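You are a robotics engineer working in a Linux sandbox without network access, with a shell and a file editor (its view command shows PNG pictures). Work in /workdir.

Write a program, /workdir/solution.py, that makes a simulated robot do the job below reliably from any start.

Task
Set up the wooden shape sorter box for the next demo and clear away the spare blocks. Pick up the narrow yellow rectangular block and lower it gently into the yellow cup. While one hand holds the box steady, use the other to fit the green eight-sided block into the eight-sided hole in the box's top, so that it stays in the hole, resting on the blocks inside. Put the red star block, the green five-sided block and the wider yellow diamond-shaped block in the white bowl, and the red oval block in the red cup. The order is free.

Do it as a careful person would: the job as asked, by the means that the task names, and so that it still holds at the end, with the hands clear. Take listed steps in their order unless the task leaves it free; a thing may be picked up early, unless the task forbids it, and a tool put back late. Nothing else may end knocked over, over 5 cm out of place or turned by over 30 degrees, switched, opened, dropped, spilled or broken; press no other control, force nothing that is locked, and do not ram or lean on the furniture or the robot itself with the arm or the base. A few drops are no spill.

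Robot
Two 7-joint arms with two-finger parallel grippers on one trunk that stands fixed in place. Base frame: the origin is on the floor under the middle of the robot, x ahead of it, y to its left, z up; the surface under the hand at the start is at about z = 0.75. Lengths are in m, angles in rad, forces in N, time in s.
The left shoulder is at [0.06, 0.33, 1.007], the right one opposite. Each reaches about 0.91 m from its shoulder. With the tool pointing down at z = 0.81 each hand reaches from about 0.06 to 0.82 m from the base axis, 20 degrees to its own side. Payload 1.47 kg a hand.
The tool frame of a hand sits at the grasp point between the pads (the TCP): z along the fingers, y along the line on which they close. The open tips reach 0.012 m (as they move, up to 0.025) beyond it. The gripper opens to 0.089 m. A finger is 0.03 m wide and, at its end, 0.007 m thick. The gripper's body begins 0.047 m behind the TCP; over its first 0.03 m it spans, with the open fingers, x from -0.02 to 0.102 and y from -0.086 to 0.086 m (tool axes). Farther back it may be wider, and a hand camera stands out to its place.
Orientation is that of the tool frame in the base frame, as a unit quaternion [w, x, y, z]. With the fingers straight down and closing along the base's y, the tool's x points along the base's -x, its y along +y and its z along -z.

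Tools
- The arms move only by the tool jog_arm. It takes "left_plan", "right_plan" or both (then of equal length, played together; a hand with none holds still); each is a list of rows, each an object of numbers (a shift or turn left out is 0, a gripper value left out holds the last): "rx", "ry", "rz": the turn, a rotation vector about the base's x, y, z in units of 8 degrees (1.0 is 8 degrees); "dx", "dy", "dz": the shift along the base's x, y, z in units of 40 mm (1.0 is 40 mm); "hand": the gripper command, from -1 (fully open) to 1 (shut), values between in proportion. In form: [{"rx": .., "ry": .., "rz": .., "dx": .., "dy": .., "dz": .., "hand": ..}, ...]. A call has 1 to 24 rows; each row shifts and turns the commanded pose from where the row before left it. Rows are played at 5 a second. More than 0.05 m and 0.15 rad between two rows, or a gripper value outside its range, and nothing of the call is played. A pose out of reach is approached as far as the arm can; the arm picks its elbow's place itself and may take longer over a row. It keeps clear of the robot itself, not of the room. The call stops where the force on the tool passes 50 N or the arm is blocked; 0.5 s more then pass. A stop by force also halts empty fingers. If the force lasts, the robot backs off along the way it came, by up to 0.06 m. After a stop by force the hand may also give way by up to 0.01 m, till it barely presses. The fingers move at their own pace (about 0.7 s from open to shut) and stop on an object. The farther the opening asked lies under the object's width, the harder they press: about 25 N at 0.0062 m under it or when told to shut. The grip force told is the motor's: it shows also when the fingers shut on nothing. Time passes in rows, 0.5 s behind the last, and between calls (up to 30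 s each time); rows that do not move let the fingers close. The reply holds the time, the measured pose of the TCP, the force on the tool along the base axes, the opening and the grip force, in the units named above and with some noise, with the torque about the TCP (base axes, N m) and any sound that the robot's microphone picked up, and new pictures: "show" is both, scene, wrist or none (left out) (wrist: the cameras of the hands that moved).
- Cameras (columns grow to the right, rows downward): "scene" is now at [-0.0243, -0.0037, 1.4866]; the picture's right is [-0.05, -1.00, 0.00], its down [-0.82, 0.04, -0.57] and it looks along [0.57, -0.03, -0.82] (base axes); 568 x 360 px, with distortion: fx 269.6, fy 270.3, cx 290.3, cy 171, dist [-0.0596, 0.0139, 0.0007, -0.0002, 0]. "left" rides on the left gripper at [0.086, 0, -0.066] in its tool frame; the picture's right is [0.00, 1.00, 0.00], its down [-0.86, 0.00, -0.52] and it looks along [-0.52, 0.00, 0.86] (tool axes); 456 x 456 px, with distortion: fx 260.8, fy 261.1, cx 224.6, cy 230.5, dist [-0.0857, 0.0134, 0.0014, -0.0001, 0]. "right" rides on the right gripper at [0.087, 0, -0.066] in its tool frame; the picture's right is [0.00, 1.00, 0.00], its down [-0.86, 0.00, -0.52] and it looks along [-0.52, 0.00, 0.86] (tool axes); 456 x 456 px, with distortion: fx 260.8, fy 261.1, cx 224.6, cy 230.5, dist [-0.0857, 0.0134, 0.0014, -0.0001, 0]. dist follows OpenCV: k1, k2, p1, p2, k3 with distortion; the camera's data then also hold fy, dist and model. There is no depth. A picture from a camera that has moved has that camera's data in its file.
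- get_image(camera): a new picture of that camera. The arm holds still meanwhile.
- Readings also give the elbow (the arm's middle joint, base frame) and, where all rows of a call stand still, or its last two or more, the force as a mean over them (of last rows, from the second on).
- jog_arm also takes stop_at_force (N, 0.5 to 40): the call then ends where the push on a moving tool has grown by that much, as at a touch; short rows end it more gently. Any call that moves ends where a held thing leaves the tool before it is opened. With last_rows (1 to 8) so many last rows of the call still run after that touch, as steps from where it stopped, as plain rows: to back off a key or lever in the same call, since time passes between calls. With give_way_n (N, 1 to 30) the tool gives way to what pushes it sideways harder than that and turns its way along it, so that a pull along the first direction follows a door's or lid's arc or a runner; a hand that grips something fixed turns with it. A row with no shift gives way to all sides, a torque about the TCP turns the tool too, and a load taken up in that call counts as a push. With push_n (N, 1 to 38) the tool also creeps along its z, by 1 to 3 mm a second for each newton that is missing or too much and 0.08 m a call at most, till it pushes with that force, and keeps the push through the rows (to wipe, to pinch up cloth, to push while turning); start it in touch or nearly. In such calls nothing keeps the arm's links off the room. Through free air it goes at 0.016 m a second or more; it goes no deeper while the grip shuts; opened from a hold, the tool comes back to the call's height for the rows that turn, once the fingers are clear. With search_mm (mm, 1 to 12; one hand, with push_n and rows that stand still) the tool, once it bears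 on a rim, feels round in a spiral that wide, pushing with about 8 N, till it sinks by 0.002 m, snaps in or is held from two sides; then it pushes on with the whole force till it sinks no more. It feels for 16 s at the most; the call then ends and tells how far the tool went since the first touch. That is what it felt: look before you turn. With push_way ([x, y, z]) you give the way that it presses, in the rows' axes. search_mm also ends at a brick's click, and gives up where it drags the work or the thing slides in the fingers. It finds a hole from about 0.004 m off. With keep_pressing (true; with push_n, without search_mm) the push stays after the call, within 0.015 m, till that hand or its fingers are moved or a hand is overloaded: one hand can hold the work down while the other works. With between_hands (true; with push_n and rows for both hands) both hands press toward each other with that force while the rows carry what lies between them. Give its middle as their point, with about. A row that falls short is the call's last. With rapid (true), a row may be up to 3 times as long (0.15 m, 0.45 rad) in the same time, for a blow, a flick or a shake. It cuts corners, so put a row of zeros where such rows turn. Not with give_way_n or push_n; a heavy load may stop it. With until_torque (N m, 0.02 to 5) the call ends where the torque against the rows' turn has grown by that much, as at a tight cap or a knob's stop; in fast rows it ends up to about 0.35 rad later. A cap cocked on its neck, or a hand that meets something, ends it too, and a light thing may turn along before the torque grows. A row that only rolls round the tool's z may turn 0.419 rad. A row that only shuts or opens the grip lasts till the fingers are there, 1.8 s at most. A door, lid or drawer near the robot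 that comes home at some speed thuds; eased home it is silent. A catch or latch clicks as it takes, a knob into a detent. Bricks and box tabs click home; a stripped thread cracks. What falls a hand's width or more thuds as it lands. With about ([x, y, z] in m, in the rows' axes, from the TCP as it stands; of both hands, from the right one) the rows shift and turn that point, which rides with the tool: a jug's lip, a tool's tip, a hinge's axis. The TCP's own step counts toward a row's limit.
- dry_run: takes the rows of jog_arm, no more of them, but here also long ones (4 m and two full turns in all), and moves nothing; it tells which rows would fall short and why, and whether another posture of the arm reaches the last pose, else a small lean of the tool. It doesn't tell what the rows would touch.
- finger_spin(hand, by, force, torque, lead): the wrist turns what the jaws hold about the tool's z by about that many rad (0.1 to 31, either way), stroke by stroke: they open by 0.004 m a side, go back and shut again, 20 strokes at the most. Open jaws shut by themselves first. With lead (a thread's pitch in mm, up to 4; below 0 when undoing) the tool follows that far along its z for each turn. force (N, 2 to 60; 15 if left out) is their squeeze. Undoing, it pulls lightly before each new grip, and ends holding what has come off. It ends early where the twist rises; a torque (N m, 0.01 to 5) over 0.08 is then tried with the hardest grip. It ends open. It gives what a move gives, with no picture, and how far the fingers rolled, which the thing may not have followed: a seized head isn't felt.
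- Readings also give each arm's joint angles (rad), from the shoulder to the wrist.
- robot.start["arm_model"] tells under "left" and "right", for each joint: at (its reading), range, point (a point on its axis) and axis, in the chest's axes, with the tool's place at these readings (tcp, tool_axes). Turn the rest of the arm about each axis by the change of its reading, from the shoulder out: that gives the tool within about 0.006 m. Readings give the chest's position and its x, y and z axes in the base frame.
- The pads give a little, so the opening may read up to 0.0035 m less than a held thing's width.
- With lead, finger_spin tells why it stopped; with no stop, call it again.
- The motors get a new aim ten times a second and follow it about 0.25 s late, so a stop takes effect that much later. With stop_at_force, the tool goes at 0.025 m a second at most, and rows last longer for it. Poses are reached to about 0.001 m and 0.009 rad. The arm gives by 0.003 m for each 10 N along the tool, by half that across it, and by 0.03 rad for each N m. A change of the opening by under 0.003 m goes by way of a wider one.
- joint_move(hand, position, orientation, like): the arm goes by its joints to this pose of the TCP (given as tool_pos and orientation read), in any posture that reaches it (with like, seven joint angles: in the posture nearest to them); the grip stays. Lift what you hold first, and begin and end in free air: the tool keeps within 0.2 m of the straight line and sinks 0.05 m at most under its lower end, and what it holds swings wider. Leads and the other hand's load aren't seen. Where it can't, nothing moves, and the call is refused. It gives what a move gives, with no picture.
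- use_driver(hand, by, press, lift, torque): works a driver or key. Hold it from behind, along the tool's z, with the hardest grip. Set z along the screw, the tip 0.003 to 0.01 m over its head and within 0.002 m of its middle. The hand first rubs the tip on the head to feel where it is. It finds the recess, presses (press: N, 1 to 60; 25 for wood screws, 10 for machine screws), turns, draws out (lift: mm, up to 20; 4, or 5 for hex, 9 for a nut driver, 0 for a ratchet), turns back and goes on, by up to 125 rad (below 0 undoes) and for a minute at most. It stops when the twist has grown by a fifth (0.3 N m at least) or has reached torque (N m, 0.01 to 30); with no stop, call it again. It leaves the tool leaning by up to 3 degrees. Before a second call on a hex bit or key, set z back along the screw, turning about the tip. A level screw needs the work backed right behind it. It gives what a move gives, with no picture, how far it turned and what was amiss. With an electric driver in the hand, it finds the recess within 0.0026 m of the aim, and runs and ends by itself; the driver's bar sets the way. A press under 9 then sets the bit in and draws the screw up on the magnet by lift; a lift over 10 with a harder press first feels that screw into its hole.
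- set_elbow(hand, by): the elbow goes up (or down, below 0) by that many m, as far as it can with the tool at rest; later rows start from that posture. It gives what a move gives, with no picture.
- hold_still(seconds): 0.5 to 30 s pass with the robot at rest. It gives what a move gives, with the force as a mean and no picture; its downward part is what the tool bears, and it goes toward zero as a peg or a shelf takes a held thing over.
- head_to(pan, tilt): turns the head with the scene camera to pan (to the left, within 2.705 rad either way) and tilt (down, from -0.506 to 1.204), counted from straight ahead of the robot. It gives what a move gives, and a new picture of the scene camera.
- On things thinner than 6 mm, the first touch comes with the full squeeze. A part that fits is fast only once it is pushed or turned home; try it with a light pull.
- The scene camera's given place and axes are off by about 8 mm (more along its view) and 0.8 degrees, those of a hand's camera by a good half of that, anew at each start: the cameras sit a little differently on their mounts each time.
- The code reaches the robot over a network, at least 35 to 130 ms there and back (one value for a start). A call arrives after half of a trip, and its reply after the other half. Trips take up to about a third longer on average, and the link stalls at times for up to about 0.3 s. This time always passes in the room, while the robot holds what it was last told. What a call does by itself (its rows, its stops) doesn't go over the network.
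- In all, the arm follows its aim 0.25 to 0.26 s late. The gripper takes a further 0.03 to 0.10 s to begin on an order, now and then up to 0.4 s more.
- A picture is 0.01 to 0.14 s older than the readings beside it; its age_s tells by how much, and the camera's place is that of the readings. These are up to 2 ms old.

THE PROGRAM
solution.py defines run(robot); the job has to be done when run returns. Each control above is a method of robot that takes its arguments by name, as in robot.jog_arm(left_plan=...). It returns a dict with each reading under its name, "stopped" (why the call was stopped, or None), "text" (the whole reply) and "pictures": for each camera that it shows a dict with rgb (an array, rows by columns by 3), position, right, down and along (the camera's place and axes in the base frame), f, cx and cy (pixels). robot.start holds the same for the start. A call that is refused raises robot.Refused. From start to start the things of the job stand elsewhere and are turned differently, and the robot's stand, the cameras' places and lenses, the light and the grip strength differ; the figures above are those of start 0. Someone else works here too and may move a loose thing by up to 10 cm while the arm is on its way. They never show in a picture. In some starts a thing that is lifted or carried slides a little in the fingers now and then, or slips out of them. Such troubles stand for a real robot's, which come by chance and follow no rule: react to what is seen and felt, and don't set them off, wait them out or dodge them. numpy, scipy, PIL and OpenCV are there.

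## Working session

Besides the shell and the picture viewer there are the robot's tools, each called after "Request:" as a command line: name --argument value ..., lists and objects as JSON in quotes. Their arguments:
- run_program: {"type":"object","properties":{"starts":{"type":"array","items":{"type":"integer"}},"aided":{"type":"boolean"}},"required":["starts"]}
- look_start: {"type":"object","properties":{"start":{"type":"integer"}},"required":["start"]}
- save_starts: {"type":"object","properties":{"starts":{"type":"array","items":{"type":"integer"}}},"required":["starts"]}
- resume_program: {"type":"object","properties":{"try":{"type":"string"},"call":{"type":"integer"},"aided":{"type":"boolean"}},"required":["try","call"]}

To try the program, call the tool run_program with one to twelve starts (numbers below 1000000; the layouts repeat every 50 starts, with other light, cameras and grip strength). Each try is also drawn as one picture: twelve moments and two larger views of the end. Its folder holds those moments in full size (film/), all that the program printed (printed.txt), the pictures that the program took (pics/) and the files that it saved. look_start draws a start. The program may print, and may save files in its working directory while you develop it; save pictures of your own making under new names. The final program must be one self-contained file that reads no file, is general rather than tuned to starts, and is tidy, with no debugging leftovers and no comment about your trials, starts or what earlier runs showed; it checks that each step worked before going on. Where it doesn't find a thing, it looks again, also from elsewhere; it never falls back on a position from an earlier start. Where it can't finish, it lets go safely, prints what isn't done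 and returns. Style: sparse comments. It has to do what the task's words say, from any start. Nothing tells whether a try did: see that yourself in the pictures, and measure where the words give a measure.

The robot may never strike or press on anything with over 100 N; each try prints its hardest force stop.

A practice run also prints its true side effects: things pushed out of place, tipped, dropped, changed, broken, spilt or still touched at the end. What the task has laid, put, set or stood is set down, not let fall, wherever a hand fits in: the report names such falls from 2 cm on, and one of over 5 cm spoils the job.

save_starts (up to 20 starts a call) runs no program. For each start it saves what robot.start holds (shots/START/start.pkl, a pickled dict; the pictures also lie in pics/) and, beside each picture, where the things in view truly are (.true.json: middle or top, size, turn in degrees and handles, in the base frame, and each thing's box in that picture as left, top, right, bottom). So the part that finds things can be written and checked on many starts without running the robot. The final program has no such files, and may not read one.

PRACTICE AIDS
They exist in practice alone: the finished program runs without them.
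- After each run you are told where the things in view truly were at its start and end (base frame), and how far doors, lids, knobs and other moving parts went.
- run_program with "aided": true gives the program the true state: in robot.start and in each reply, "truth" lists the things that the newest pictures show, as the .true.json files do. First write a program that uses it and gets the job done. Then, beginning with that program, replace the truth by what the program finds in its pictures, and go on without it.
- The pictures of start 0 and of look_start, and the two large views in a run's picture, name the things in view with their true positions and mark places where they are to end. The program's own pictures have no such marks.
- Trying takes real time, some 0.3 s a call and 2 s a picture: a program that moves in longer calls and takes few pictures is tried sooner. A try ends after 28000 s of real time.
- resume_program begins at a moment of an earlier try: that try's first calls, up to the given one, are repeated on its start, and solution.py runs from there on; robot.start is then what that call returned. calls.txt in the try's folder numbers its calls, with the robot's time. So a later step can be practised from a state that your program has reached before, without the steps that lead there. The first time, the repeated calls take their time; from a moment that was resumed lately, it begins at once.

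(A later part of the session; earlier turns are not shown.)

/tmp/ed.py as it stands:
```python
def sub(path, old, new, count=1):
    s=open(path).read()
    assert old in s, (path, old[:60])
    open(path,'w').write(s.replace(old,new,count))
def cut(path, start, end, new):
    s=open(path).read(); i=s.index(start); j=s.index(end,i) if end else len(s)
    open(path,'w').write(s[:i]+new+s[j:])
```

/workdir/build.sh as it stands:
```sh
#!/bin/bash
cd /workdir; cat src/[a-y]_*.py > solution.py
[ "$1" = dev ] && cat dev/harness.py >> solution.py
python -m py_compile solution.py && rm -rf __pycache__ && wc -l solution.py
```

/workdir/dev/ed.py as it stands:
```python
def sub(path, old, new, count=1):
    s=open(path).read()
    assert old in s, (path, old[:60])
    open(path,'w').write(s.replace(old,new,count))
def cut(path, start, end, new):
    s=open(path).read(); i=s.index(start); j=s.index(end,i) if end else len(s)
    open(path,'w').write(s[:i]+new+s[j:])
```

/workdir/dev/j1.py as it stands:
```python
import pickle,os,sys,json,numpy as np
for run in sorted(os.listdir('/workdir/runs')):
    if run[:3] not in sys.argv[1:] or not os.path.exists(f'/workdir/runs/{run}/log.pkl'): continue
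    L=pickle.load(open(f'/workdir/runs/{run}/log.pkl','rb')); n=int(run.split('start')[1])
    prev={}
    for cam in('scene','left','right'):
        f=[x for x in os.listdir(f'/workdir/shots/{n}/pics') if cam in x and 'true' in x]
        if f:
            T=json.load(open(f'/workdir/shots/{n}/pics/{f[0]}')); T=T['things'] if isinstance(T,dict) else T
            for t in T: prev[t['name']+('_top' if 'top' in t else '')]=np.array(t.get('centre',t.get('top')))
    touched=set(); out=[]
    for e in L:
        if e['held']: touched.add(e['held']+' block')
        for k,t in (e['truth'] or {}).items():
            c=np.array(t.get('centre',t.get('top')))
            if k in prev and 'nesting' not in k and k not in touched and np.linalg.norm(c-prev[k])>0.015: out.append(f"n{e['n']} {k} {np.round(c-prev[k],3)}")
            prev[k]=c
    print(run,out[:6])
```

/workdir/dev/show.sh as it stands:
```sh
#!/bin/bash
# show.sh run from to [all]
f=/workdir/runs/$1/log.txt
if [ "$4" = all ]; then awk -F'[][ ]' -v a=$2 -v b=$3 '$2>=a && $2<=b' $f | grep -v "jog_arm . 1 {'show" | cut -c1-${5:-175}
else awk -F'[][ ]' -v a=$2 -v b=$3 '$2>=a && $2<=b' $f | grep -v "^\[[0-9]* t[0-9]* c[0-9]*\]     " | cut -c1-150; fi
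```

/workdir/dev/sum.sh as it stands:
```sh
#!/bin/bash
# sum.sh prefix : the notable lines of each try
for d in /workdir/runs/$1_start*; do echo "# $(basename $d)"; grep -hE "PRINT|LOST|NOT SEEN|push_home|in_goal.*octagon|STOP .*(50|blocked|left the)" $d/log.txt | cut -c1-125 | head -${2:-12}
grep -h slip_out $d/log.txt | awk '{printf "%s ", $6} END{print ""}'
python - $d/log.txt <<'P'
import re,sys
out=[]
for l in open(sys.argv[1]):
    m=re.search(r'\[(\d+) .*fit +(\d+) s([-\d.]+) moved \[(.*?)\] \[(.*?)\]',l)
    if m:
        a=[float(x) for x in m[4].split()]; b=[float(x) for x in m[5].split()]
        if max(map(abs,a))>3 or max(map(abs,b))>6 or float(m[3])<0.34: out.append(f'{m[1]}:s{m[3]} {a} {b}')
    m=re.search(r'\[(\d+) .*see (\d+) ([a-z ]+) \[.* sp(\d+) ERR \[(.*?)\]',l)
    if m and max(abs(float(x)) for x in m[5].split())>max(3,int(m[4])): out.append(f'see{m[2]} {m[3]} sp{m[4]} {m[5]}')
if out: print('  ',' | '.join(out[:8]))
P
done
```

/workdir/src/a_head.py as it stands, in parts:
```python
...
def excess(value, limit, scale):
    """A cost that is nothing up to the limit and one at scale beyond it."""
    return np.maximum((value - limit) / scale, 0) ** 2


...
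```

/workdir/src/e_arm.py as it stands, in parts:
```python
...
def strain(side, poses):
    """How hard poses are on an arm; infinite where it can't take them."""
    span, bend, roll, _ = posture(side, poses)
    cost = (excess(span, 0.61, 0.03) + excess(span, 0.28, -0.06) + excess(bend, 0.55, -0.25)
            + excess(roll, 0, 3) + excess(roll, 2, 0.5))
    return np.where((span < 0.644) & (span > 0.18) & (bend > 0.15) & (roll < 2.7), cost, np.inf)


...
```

Request:
run_program --starts '[11,9,15,16,17,18,19,20]' --aided true

```text
start 11: the program ran to its end; ended at 354 s after 186 calls; force stops 0; side effects: none; picture: runs/017_start11/film.png
truly, at the start (base frame, m): rectangle block middle [0.374, 0.129, 0.913], turned -80.0 degrees; cup yellow top [0.632, -0.024, 0.754], turned -8.0 degrees; shape sorter box middle [0.389, 0.177, 0.821], turned -64.0 degrees; octagon block middle [0.564, 0.265, 0.77], turned 105.0 degrees; octagon hole top [0.349, 0.188, 0.886], turned -64.0 degrees; star block middle [0.456, -0.031, 0.77], turned -116.0 degrees; bowl top [0.386, -0.346, 0.757], turned -175.0 degrees; pentagon block middle [0.49, -0.213, 0.77], turned -157.0 degrees; diamond block middle [0.348, -0.064, 0.77], turned 132.0 degrees; oval block middle [0.518, -0.128, 0.77], turned -76.0 degrees; cup red top [0.583, -0.446, 0.754], turned 25.0 degrees; clover block middle [0.342, 0.183, 0.839], turned 26.0 degrees; sliding lid middle [0.363, 0.232, 0.829], slid to -0.0 (shut 0.0, open 0.12); parallelogram block middle [0.363, 0.132, 0.779], turned -60.0 degrees; triangle block middle [0.443, 0.163, 0.779], turned -30.0 degrees; square block middle [0.342, 0.183, 0.774], turned -64.0 degrees
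truly, at the end (base frame, m): rectangle block middle [0.632, -0.024, 0.774], turned -136.0 degrees; cup yellow top [0.632, -0.024, 0.754], turned -8.0 degrees; shape sorter box middle [0.389, 0.177, 0.821], turned -64.0 degrees; octagon block middle [0.35, 0.187, 0.876], turned 161.0 degrees; octagon hole top [0.349, 0.188, 0.886], turned -64.0 degrees; star block middle [0.364, -0.336, 0.781], turned -90.0 degrees; bowl top [0.374, -0.35, 0.757], turned -173.0 degrees; pentagon block middle [0.351, -0.369, 0.788], turned -125.0 degrees; diamond block middle [0.388, -0.358, 0.777], turned 29.0 degrees; oval block middle [0.582, -0.447, 0.774], turned -90.0 degrees; cup red top [0.583, -0.446, 0.754], turned 25.0 degrees; round peg middle [0.414, -0.54, 0.784], turned -90.0 degrees; square peg middle [0.414, -0.59, 0.784], turned -90.0 degrees; bowl middle [0.374, -0.35, 0.778], turned -173.0 degrees; hexagonal peg middle [0.414, -0.64, 0.784], turned -90.0 degrees; sorting tray middle [0.379, -0.6, 0.762], turned -90.0 degrees
truly, parts that move: sliding lid slides from 0 (shut) to 120 (open) mm: -0 at the start, -0 to -0 on the way, -0 at the end

start 9: the program ran to its end; ended at 405 s after 224 calls; force stops 0; side effects: none; picture: runs/017_start9/film.png
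truly, at the start (base frame, m): rectangle block middle [0.596, 0.117, 0.913], turned 160.0 degrees; cup yellow top [0.738, -0.074, 0.754], turned -166.0 degrees; shape sorter box middle [0.63, 0.08, 0.821], turned 176.0 degrees; octagon block middle [0.429, 0.145, 0.77], turned -1.0 degrees; octagon hole top [0.66, 0.11, 0.886], turned 176.0 degrees; star block middle [0.467, -0.281, 0.77], turned -104.0 degrees; bowl top [0.776, -0.312, 0.757], turned -167.0 degrees; pentagon block middle [0.511, -0.113, 0.77], turned 121.0 degrees; diamond block middle [0.439, -0.36, 0.77], turned 54.0 degrees; oval block middle [0.659, -0.072, 0.77], turned 9.0 degrees; cup red top [0.803, -0.169, 0.754], turned -89.0 degrees; clover block middle [0.659, 0.118, 0.839], turned -94.0 degrees
truly, at the end (base frame, m): rectangle block middle [0.741, -0.073, 0.774], turned 120.0 degrees; cup yellow top [0.738, -0.074, 0.754], turned -166.0 degrees; shape sorter box middle [0.63, 0.08, 0.821], turned 176.0 degrees; octagon block middle [0.659, 0.109, 0.876], turned 86.0 degrees; octagon hole top [0.66, 0.11, 0.886], turned 176.0 degrees; star block middle [0.799, -0.313, 0.783], turned -34.0 degrees; bowl top [0.775, -0.314, 0.757], turned -166.0 degrees; pentagon block middle [0.761, -0.342, 0.787], turned -109.0 degrees; diamond block middle [0.76, -0.307, 0.777], turned 37.0 degrees; oval block middle [0.806, -0.168, 0.774], turned 89.0 degrees; cup red top [0.803, -0.169, 0.754], turned -89.0 degrees; round peg middle [0.597, -0.54, 0.784], turned -90.0 degrees
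truly, parts that move: sliding lid slides from 0 (shut) to 120 (open) mm: -0 at the start, -0 to -0 on the way, -0 at the end
46 oval: no grasp has room.
68 oval: there is no room to set it down.

start 15: the program ran to its end; ended at 349 s after 185 calls; force stops 0; side effects: none; picture: runs/017_start15/film.png
truly, at the start (base frame, m): rectangle block middle [0.672, 0.188, 0.913], turned 33.0 degrees; cup yellow top [0.666, -0.114, 0.754], turned 158.0 degrees; shape sorter box middle [0.621, 0.183, 0.821], turned 49.0 degrees; octagon block middle [0.475, 0.158, 0.77], turned 61.0 degrees; octagon hole top [0.627, 0.141, 0.886], turned 49.0 degrees; star block middle [0.419, -0.139, 0.77], turned -22.0 degrees; bowl top [0.432, -0.384, 0.757], turned -155.0 degrees; pentagon block middle [0.503, -0.13, 0.77], turned 83.0 degrees; diamond block middle [0.363, -0.072, 0.77], turned -98.0 degrees; oval block middle [0.572, -0.086, 0.77], turned -174.0 degrees; cup red top [0.691, -0.333, 0.754], turned 164.0 degrees; bowl middle [0.432, -0.384, 0.778], turned -155.0 degrees
truly, at the end (base frame, m): rectangle block middle [0.667, -0.115, 0.774], turned 45.0 degrees; cup yellow top [0.666, -0.114, 0.754], turned 158.0 degrees; shape sorter box middle [0.621, 0.183, 0.821], turned 49.0 degrees; octagon block middle [0.627, 0.142, 0.876], turned -176.0 degrees; octagon hole top [0.627, 0.141, 0.886], turned 49.0 degrees; star block middle [0.443, -0.397, 0.779], turned 77.0 degrees; bowl top [0.438, -0.383, 0.757], turned -157.0 degrees; pentagon block middle [0.464, -0.37, 0.788], turned 54.0 degrees; diamond block middle [0.426, -0.37, 0.779], turned -166.0 degrees; oval block middle [0.693, -0.334, 0.774], turned 90.0 degrees;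 cup red top [0.691, -0.333, 0.754], turned 164.0 degrees; bowl middle [0.438, -0.383, 0.778], turned -157.0 degrees; round peg middle [0.529, -0.54, 0.784], turned -90.0 degrees; square peg middle [0.529, -0.59, 0.784], turned -90.0 degrees; sorting tray middle [0.494, -0.6, 0.762], turned -90.0 degrees; hexagonal peg middle [0.529, -0.64, 0.784], turned -90.0 degrees
truly, parts that move: sliding lid slides from 0 (shut) to 120 (open) mm: -0 at the start, -0 to -0 on the way, -0 at the end

start 16: the program ran to its end; ended at 407 s after 218 calls; force stops 0; side effects: none; picture: runs/017_start16/film.png
truly, at the start (base frame, m): rectangle block middle [0.532, 0.159, 0.913], turned 3.0 degrees; cup yellow top [0.728, 0.028, 0.754], turned -57.0 degrees; shape sorter box middle [0.486, 0.18, 0.821], turned 19.0 degrees; octagon block middle [0.347, 0.287, 0.77], turned -127.0 degrees; octagon hole top [0.47, 0.141, 0.886], turned 19.0 degrees; star block middle [0.534, 0.018, 0.77], turned -82.0 degrees; bowl top [0.406, -0.358, 0.757], turned 69.0 degrees; pentagon block middle [0.535, -0.071, 0.77], turned -105.0 degrees; diamond block middle [0.419, -0.116, 0.77], turned 53.0 degrees; oval block middle [0.391, 0.027, 0.77], turned 150.0 degrees; clover block middle [0.475, 0.133, 0.839], turned 109.0 degrees; sliding lid middle [0.428, 0.16, 0.829], slid to -0.0 (shut 0.0, open 0.12); trapezoid block middle [0.437, 0.207, 0.779], turned -161.0 degrees; square block middle [0.474, 0.133, 0.774], turned 19.0 degrees; parallelogram block middle [0.528, 0.149, 0.779], turned 23.0 degrees; triangle block middle [0.506, 0.232, 0.779], turned 53.0 degrees
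truly, at the end (base frame, m): rectangle block middle [0.728, 0.028, 0.774], turned 75.0 degrees; cup yellow top [0.728, 0.028, 0.754], turned -56.0 degrees; shape sorter box middle [0.486, 0.18, 0.821], turned 19.0 degrees; octagon block middle [0.47, 0.142, 0.876], turned 154.0 degrees; octagon hole top [0.47, 0.141, 0.886], turned 19.0 degrees; star block middle [0.397, -0.34, 0.781], turned -27.0 degrees; bowl top [0.402, -0.358, 0.757], turned 69.0 degrees; pentagon block middle [0.383, -0.378, 0.786], turned -121.0 degrees; diamond block middle [0.416, -0.367, 0.779], turned 40.0 degrees; oval block middle [0.706, -0.189, 0.774], turned -77.0 degrees; round peg middle [0.435, -0.54, 0.784], turned -90.0 degrees; square peg middle [0.435, -0.59, 0.784], turned -90.0 degrees; bowl middle [0.402, -0.358, 0.778], turned 69.0 degrees; sorting tray middle [0.4, -0.6, 0.762], turned -90.0 degrees; hexagonal peg middle [0.435, -0.64, 0.784], turned -90.0 degrees
truly, parts that move: sliding lid slides from 0 (shut) to 120 (open) mm: -0 at the start, -0 to -0 on the way, -0 at the end

start 17: the program ran to its end; ended at 337 s after 182 calls; force stops 0; side effects: none; picture: runs/017_start17/film.png
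truly, at the start (base frame, m): rectangle block middle [0.612, 0.179, 0.913], turned 48.0 degrees; cup yellow top [0.523, -0.003, 0.754], turned -59.0 degrees; shape sorter box middle [0.564, 0.162, 0.821], turned 64.0 degrees; octagon block middle [0.37, 0.284, 0.77], turned -120.0 degrees; octagon hole top [0.58, 0.123, 0.886], turned 64.0 degrees; star block middle [0.453, -0.101, 0.77], turned 145.0 degrees; bowl top [0.376, -0.347, 0.757], turned 8.0 degrees; pentagon block middle [0.615, -0.314, 0.77], turned -18.0 degrees; diamond block middle [0.528, -0.301, 0.77], turned 89.0 degrees; oval block middle [0.362, 0.036, 0.77], turned 106.0 degrees; cup red top [0.72, -0.215, 0.754], turned -163.0 degrees; bowl middle [0.376, -0.347, 0.778], turned 8.0 degrees; sliding lid middle [0.537, 0.107, 0.829], slid to -0.0 (shut 0.0, open 0.12); nesting cup middle [0.523, -0.003, 0.78], turned -59.0 degrees; clover block middle [0.588, 0.121, 0.839], turned 154.0 degrees
truly, at the end (base frame, m): rectangle block middle [0.522, -0.001, 0.774], turned 60.0 degrees; cup yellow top [0.523, -0.003, 0.754], turned -59.0 degrees; shape sorter box middle [0.564, 0.162, 0.821], turned 64.0 degrees; octagon block middle [0.58, 0.124, 0.876], turned -161.0 degrees; octagon hole top [0.58, 0.123, 0.886], turned 64.0 degrees; star block middle [0.345, -0.335, 0.783], turned 124.0 degrees; bowl top [0.365, -0.351, 0.757], turned 10.0 degrees; pentagon block middle [0.351, -0.375, 0.787], turned 40.0 degrees; diamond block middle [0.379, -0.357, 0.777], turned 73.0 degrees; oval block middle [0.72, -0.214, 0.774], turned 105.0 degrees; round peg middle [0.446, -0.54, 0.784], turned -90.0 degrees; bowl middle [0.365, -0.351, 0.778], turned 10.0 degrees; square peg middle [0.446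, -0.59, 0.784], turned -90.0 degrees; sorting tray middle [0.411, -0.6, 0.762], turned -90.0 degrees; hexagonal peg middle [0.446, -0.64, 0.784], turned -90.0 degrees
truly, parts that move: sliding lid slides from 0 (shut) to 120 (open) mm: -0 at the start, -0 to -0 on the way, -0 at the end

start 18: the program ran to its end; ended at 431 s after 215 calls; force stops 0; side effects: none; picture: runs/017_start18/film.png
truly, at the start (base frame, m): rectangle block middle [0.383, 0.059, 0.913], turned 153.0 degrees; cup yellow top [0.737, 0.075, 0.754], turned -172.0 degrees; shape sorter box middle [0.412, 0.018, 0.821], turned 169.0 degrees; octagon block middle [0.402, 0.17, 0.77], turned 131.0 degrees; octagon hole top [0.445, 0.043, 0.886], turned 169.0 degrees; star block middle [0.385, -0.109, 0.77], turned -111.0 degrees; bowl top [0.476, -0.279, 0.757], turned -90.0 degrees; pentagon block middle [0.658, -0.191, 0.77], turned 42.0 degrees; diamond block middle [0.4, -0.172, 0.77], turned 6.0 degrees; oval block middle [0.58, -0.261, 0.77], turned -11.0 degrees; cup red top [0.742, -0.077, 0.754], turned 32.0 degrees; clover block middle [0.446, 0.052, 0.839], turned -101.0 degrees; sliding lid middle [0.472, 0.005, 0.829], slid to -0.0 (shut 0.0, open 0.12); parallelogram block middle [0.392, 0.065, 0.779], turned 173.0 degrees; triangle block middle [0.369, -0.017, 0.779], turned -157.0 degrees; trapezoid block middle [0.44, -0.031, 0.779], turned -11.0 degrees
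truly, at the end (base frame, m): rectangle block middle [0.738, 0.076, 0.774], turned -105.0 degrees; cup yellow top [0.738, 0.076, 0.754], turned -171.0 degrees; shape sorter box middle [0.412, 0.018, 0.821], turned 169.0 degrees; octagon block middle [0.445, 0.042, 0.876], turned 34.0 degrees; octagon hole top [0.445, 0.043, 0.886], turned 169.0 degrees; star block middle [0.473, -0.308, 0.782], turned -119.0 degrees; bowl top [0.47, -0.287, 0.757], turned -90.0 degrees; pentagon block middle [0.439, -0.286, 0.787], turned 58.0 degrees; diamond block middle [0.475, -0.272, 0.778], turned 2.0 degrees; oval block middle [0.742, -0.075, 0.774], turned 120.0 degrees; round peg middle [0.422, -0.59, 0.784], turned -90.0 degrees; square peg middle [0.422, -0.64, 0.784], turned -90.0 degrees; sorting tray middle [0.387, -0.65, 0.762], turned -90.0 degrees; hexagonal peg middle [0.422, -0.69, 0.784], turned -90.0 degrees; bowl middle [0.47, -0.287, 0.778], turned -90.0 degrees
truly, parts that move: sliding lid slides from 0 (shut) to 120 (open) mm: -0 at the start, -0 to -0 on the way, -0 at the end

start 19: the program ran to its end; ended at 408 s after 213 calls; force stops 0; side effects: none; picture: runs/017_start19/film.png
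truly, at the start (base frame, m): rectangle block middle [0.547, 0.217, 0.913], turned 105.0 degrees; shape sorter box middle [0.536, 0.168, 0.821], turned 121.0 degrees; octagon block middle [0.373, 0.251, 0.77], turned 111.0 degrees; octagon hole top [0.577, 0.16, 0.886], turned 121.0 degrees; star block middle [0.344, 0.118, 0.77], turned 55.0 degrees; bowl top [0.434, -0.304, 0.757], turned -114.0 degrees; pentagon block middle [0.371, -0.17, 0.77], turned 102.0 degrees; diamond block middle [0.603, -0.172, 0.77], turned -133.0 degrees; oval block middle [0.682, 0.133, 0.77], turned 116.0 degrees; cup red top [0.653, -0.326, 0.754], turned -56.0 degrees; clover block middle [0.584, 0.166, 0.839], turned -149.0 degrees; sliding lid middle [0.567, 0.115, 0.829], slid to -0.0 (shut 0.0, open 0.12); triangle block middle [0.481, 0.177, 0.779], turned 155.0 degrees; hexagon block middle [0.584, 0.166, 0.805], turned 121.0 degrees; trapezoid block middle [0.519, 0.114, 0.779], turned -59.0 degrees; parallelogram block middle [0.558, 0.215, 0.779], turned 125.0 degrees
truly, at the end (base frame, m): rectangle block middle [0.59, -0.048, 0.774], turned 60.0 degrees; cup yellow top [0.589, -0.049, 0.754], turned 68.0 degrees; shape sorter box middle [0.536, 0.168, 0.821], turned 121.0 degrees; octagon block middle [0.577, 0.16, 0.876], turned 76.0 degrees; octagon hole top [0.577, 0.16, 0.886], turned 121.0 degrees; star block middle [0.424, -0.279, 0.782], turned -112.0 degrees; bowl top [0.435, -0.296, 0.757], turned -116.0 degrees; pentagon block middle [0.457, -0.28, 0.787], turned 150.0 degrees; diamond block middle [0.442, -0.31, 0.778], turned -158.0 degrees; oval block middle [0.655, -0.325, 0.774], turned -90.0 degrees; round peg middle [0.447, -0.49, 0.784],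 turned -90.0 degrees; square peg middle [0.447, -0.54, 0.784], turned -90.0 degrees; hexagonal peg middle [0.447, -0.59, 0.784], turned -90.0 degrees; sorting tray middle [0.412, -0.55, 0.762], turned -90.0 degrees; bowl middle [0.435, -0.296, 0.778], turned -116.0 degrees
truly, parts that move: sliding lid slides from 0 (shut) to 120 (open) mm: -0 at the start, -0 to -0 on the way, -0 at the end

start 20: the program ran to its end; ended at 346 s after 184 calls; force stops 0; side effects: none; picture: runs/017_start20/film.png
truly, at the start (base frame, m): rectangle block middle [0.6, -0.005, 0.913], turned -153.0 degrees; cup yellow top [0.594, -0.223, 0.754], turned -75.0 degrees; shape sorter box middle [0.651, -0.005, 0.821], turned -137.0 degrees; octagon block middle [0.437, 0.169, 0.77], turned -130.0 degrees; octagon hole top [0.65, 0.037, 0.886], turned -137.0 degrees; star block middle [0.412, -0.161, 0.77], turned 67.0 degrees; bowl top [0.489, -0.387, 0.757], turned 172.0 degrees; pentagon block middle [0.644, -0.449, 0.77], turned -79.0 degrees; diamond block middle [0.7, -0.293, 0.77], turned -120.0 degrees; oval block middle [0.43, -0.044, 0.77], turned 172.0 degrees; clover block middle [0.643, 0.042, 0.839], turned -47.0 degrees; hexagon block middle [0.643, 0.042, 0.805], turned -137.0 degrees; sliding lid middle [0.696, 0.036, 0.829], slid to -0.0 (shut 0.0, open 0.12); parallelogram block middle [0.601, 0.006, 0.779], turned -133.0 degrees; square block middle [0.643, 0.042, 0.774], turned -137.0 degrees; trapezoid block middle [0.707, -0.01, 0.779], turned 43.0 degrees
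truly, at the end (base frame, m): rectangle block middle [0.598, -0.222, 0.774], turned 105.0 degrees; cup yellow top [0.594, -0.223, 0.754], turned -75.0 degrees; shape sorter box middle [0.651, -0.005, 0.821], turned -137.0 degrees; octagon block middle [0.65, 0.036, 0.876], turned -47.0 degrees; octagon hole top [0.65, 0.037, 0.886], turned -137.0 degrees; star block middle [0.503, -0.379, 0.782], turned 61.0 degrees; bowl top [0.488, -0.388, 0.757], turned 173.0 degrees; pentagon block middle [0.497, -0.416, 0.788], turned -59.0 degrees; diamond block middle [0.472, -0.386, 0.778], turned -70.0 degrees; oval block middle [0.702, -0.199, 0.774], turned 105.0 degrees; cup red top [0.702, -0.199, 0.754], turned -172.0 degrees; bowl middle [0.488, -0.388, 0.778], turned 173.0 degrees; round peg middle [0.535, -0.622, 0.784], turned -90.0 degrees; square peg middle [0.535, -0.672, 0.784], turned -90.0 degrees; sorting tray middle [0.5, -0.682, 0.762], turned -90.0 degrees
truly, parts that move: sliding lid slides from 0 (shut) to 120 (open) mm: -0 at the start, -0 to -0 on the way, -0 at the end
```

```bash
cd /workdir; dev/sum.sh 017 8; dev/show.sh 017_start9 38 72 | grep -v " see " | cut -c1-140; cd dev; python j1.py 017
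```

```text
# 017_start11
[182 t343 c52]  in_goal 45 octagon [0.352 0.19  0.88 ] s0.62 sp3 ERR [2.8 2.1 4. ] -0 tilt 0/2
s0.94 s0.58 s0.93 s0.52 
   62:s0.31 [-0.4, -0.1, 0.4] [0.2, 0.4, -0.1]
# 017_start15
[180 t336 c49]  in_goal 45 octagon [0.626 0.142 0.877] s0.41 sp3 ERR [-1.3  0.1  1. ] 0 tilt 0/2
s0.93 s0.67 s0.92 s0.54 
   62:s0.33 [0.1, 0.0, -0.1] [0.4, 0.0, -0.0] | 87:s0.71 [-1.7, -0.1, 5.4] [-0.6, 2.0, 0.2] | 112:s0.47 [0.2, 1.2, -5.0] [0.4, 2.0, 0.1]
# 017_start16
[215 t396 c54]  in_goal 55 octagon [0.47  0.143 0.877] s0.55 sp3 ERR [0.1 1.3 1. ] 0 tilt 0/2
s0.88 s0.65 s0.91 s0.44 
# 017_start17
[17 t38 c10]   see 2 rectangle LOST
[178 t325 c52]  in_goal 46 octagon [0.581 0.125 0.88 ] s0.48 sp3 ERR [0.5 0.5 4. ] 0 tilt 0/3
s0.90 s0.59 s1.00 s0.49 
   89:s0.79 [-0.1, -0.2, 5.4] [0.1, 0.9, 0.2]
# 017_start18
[210 t415 c57]  in_goal 51 octagon [0.445 0.043 0.877] s0.66 sp3 ERR [-0.1  1.3  1. ] -0 tilt 0/1
s0.73 s0.51 s0.83 s0.30 
# 017_start19
[209 t395 c62]  in_goal 50 octagon [0.579 0.161 0.877] s0.56 sp3 ERR [1.8 1.3 1. ] 0 tilt 0/3
s0.86 s0.51 s0.92 s0.47 
   87:s0.32 [-0.2, 0.2, -0.5] [0.4, 0.2, 0.7]
# 017_start20
[180 t334 c56]  in_goal 46 octagon [0.651 0.036 0.877] s0.73 sp3 ERR [ 0.9 -0.5  1. ] 1 tilt 0/1
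s0.87 s0.58 s0.94 s0.53 
   see6 diamond sp10 -7.9 27.8  0.  | see9 diamond sp5 -2.3 10.5  0.  | 89:s0.73 [-0.2, -0.1, 3.3] [0.1, 0.5, 0.0] | 112:s0.49 [0.4, -0.1, -4.9] [0.1, -0.4, -0.4]
# 017_start9
[46 t94 c18] PRINT oval: no grasp has room.
[68 t133 c22] PRINT oval: there is no room to set it down.
[220 t393 c53]  in_goal 57 octagon [0.66  0.11  0.877] s0.71 sp4 ERR [1.3 0.9 1. ] 0 tilt 0/2
s0.98 s0.75 s0.92 s0.59 
   see0 star sp11 206.8 197.6  -3.3 | see1 oval sp12  12.9 -10.9  -3.3 | 103:s0.33 [0.1, -0.3, -0.7] [-0.0, -1.1, -0.1]
[39 t85 c16]  lower (3, 0.0015) True miss [ 0.7 -0.5  9.6  2.8 -0.7  2.1]
[43 t90 c17]  slip_out z0.779 s0.98 [ 0.2 -0.4  0. ]
[43 t90 c17]  slip_out z0.788 s0.75 [1.5 0.4 0. ]
[44 t92 c17]  travel right [ 0.682 -0.095  0.949  0.361  0.281  0.106]
[46 t94 c17]  in_goal 12 rectangle [ 0.741 -0.072  0.774] s0.79 sp5 ERR [0. 1. 0.] -0 tilt 0/0
[46 t94 c17] == transfer ['oval']
[46 t94 c17] == pick ['oval']
[46 t94 c18]  grasp oval NONE
[46 t94 c18] PRINT oval: no grasp has room.
[46 t94 c18] == regroup []
[48 t100 c18]  travel right [ 0.616 -0.105  0.926  0.384  0.278  0.112]
[50 t103 c18]  travel right [ 0.744 -0.181  0.952  0.214  0.293  0.064]
[52 t106 c19] == pick ['oval']
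[52 t106 c19]  grasp oval right [ 0.659 -0.07   0.8   -1.435  0.027 -0.198] cost 5.4 direct True w 0.0297
[52 t106 c19]  travel right [ 0.659 -0.07   0.94  -1.435  0.027 -0.198]
[56 t113 c19]  grasp oval right [ 0.658 -0.069  0.8   -1.46   0.022 -0.199] cost 3.7 direct True w 0.0297
[56 t113 c19]  travel right [ 0.658 -0.069  0.83  -1.46   0.022 -0.199]
[58 t116 c20]  grasp oval right [ 0.659 -0.069  0.8   -1.468  0.02  -0.199] cost 3.8 direct True w 0.0297
[60 t120 c20]  lower (5,) False miss [ 0.7 -2.4 -0.5 -2.9  2.1  3. ]
[63 t122 c21]   fit  17 s0.46 moved [-0.3  0.3  0.5] [ 0.4  0.7 -2.5]
[63 t122 c21]   held oval [ 0.658 -0.071  0.77 ] s0.00 sp3 ERR [-0.5  0.5  0. ] -1 tilt 1/0 [-0.154  0.005  0.155]
[64 t124 c21] == set_down ['red cup']
[64 t124 c21]  travel right [ 0.802 -0.169  0.953  0.215  0.18   0.044]
[66 t130 c21]   fit  18 s0.52 moved [ 0.6 -1.1  0.2] [1.4 1.6 1.9]
[66 t130 c21]   held oval [ 0.801 -0.167  0.925] s0.00 sp3 ERR [-0.7  0.6  0. ] -2 tilt 8/5 [-0.154  0.005  0.155]
[66 t130 c21]  travel right [ 0.797 -0.17   0.884  0.246  0.158  0.014]
[68 t133 c22]   fit  19 s0.36 moved [-0.5 -0.2  0.6] [ 0.8 -0.1  0.1]
[68 t133 c22]   held oval [ 0.8   -0.171  0.853] s0.00 sp3 ERR [-0.5  0.1 -0.7] -2 tilt 2/2 [-0.154  0.005  0.155]
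[68 t133 c22] PRINT oval: there is no room to set it down.
[68 t133 c22] == regroup []
[70 t138 c22] == set_down []
[70 t138 c22]  travel right [ 0.621 -0.199  0.95  -0.015  0.157 -0.042]
[72 t141 c23]   fit  20 s0.53 moved [-0.2  0.5 -0.3] [-0.6  0.3  0.2]
[72 t141 c23]   held oval [ 0.618 -0.203  0.919] s0.00 sp3 ERR [-0.8  0.2 -0.1] -2 tilt 1/3 [-0.154  0.005  0.155]
[72 t141 c23]  travel right [ 0.622 -0.199  0.838 -0.011  0.153 -0.032]
017_start11 []
017_start15 []
017_start16 []
017_start17 []
017_start18 []
017_start19 []
017_start20 []
017_start9 []
```

View /workdir/runs/017_start18/film.png

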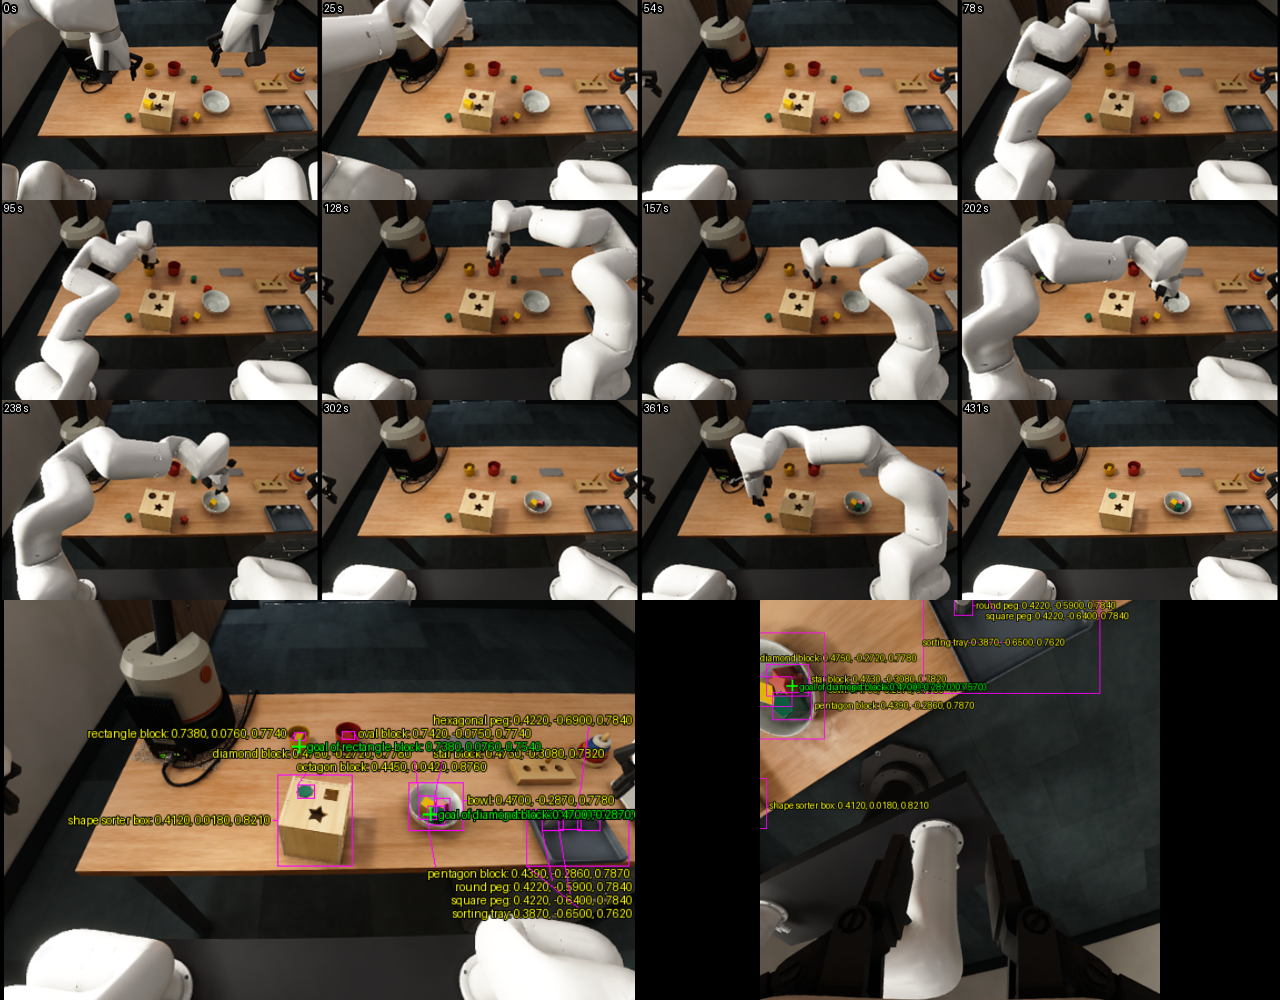

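```bash
cd /workdir && PYTHONPATH=dev python - <<'E'
from ed import *
sub('src/e_arm.py','''    cost = (excess(span, 0.61, 0.03) + excess(span, 0.28, -0.06) + excess(bend, 0.55, -0.25)
            + excess(roll, 0, 3) + excess(roll, 2, 0.5))''','''    cost = (excess(span, 0.61, 0.03) + excess(span, 0.633, 0.006) + excess(span, 0.28, -0.06)
            + excess(bend, 0.55, -0.25) + excess(roll, 0, 3) + excess(roll, 2, 0.5))''')
E
./build.sh dev
```

```text
1663 solution.py
```

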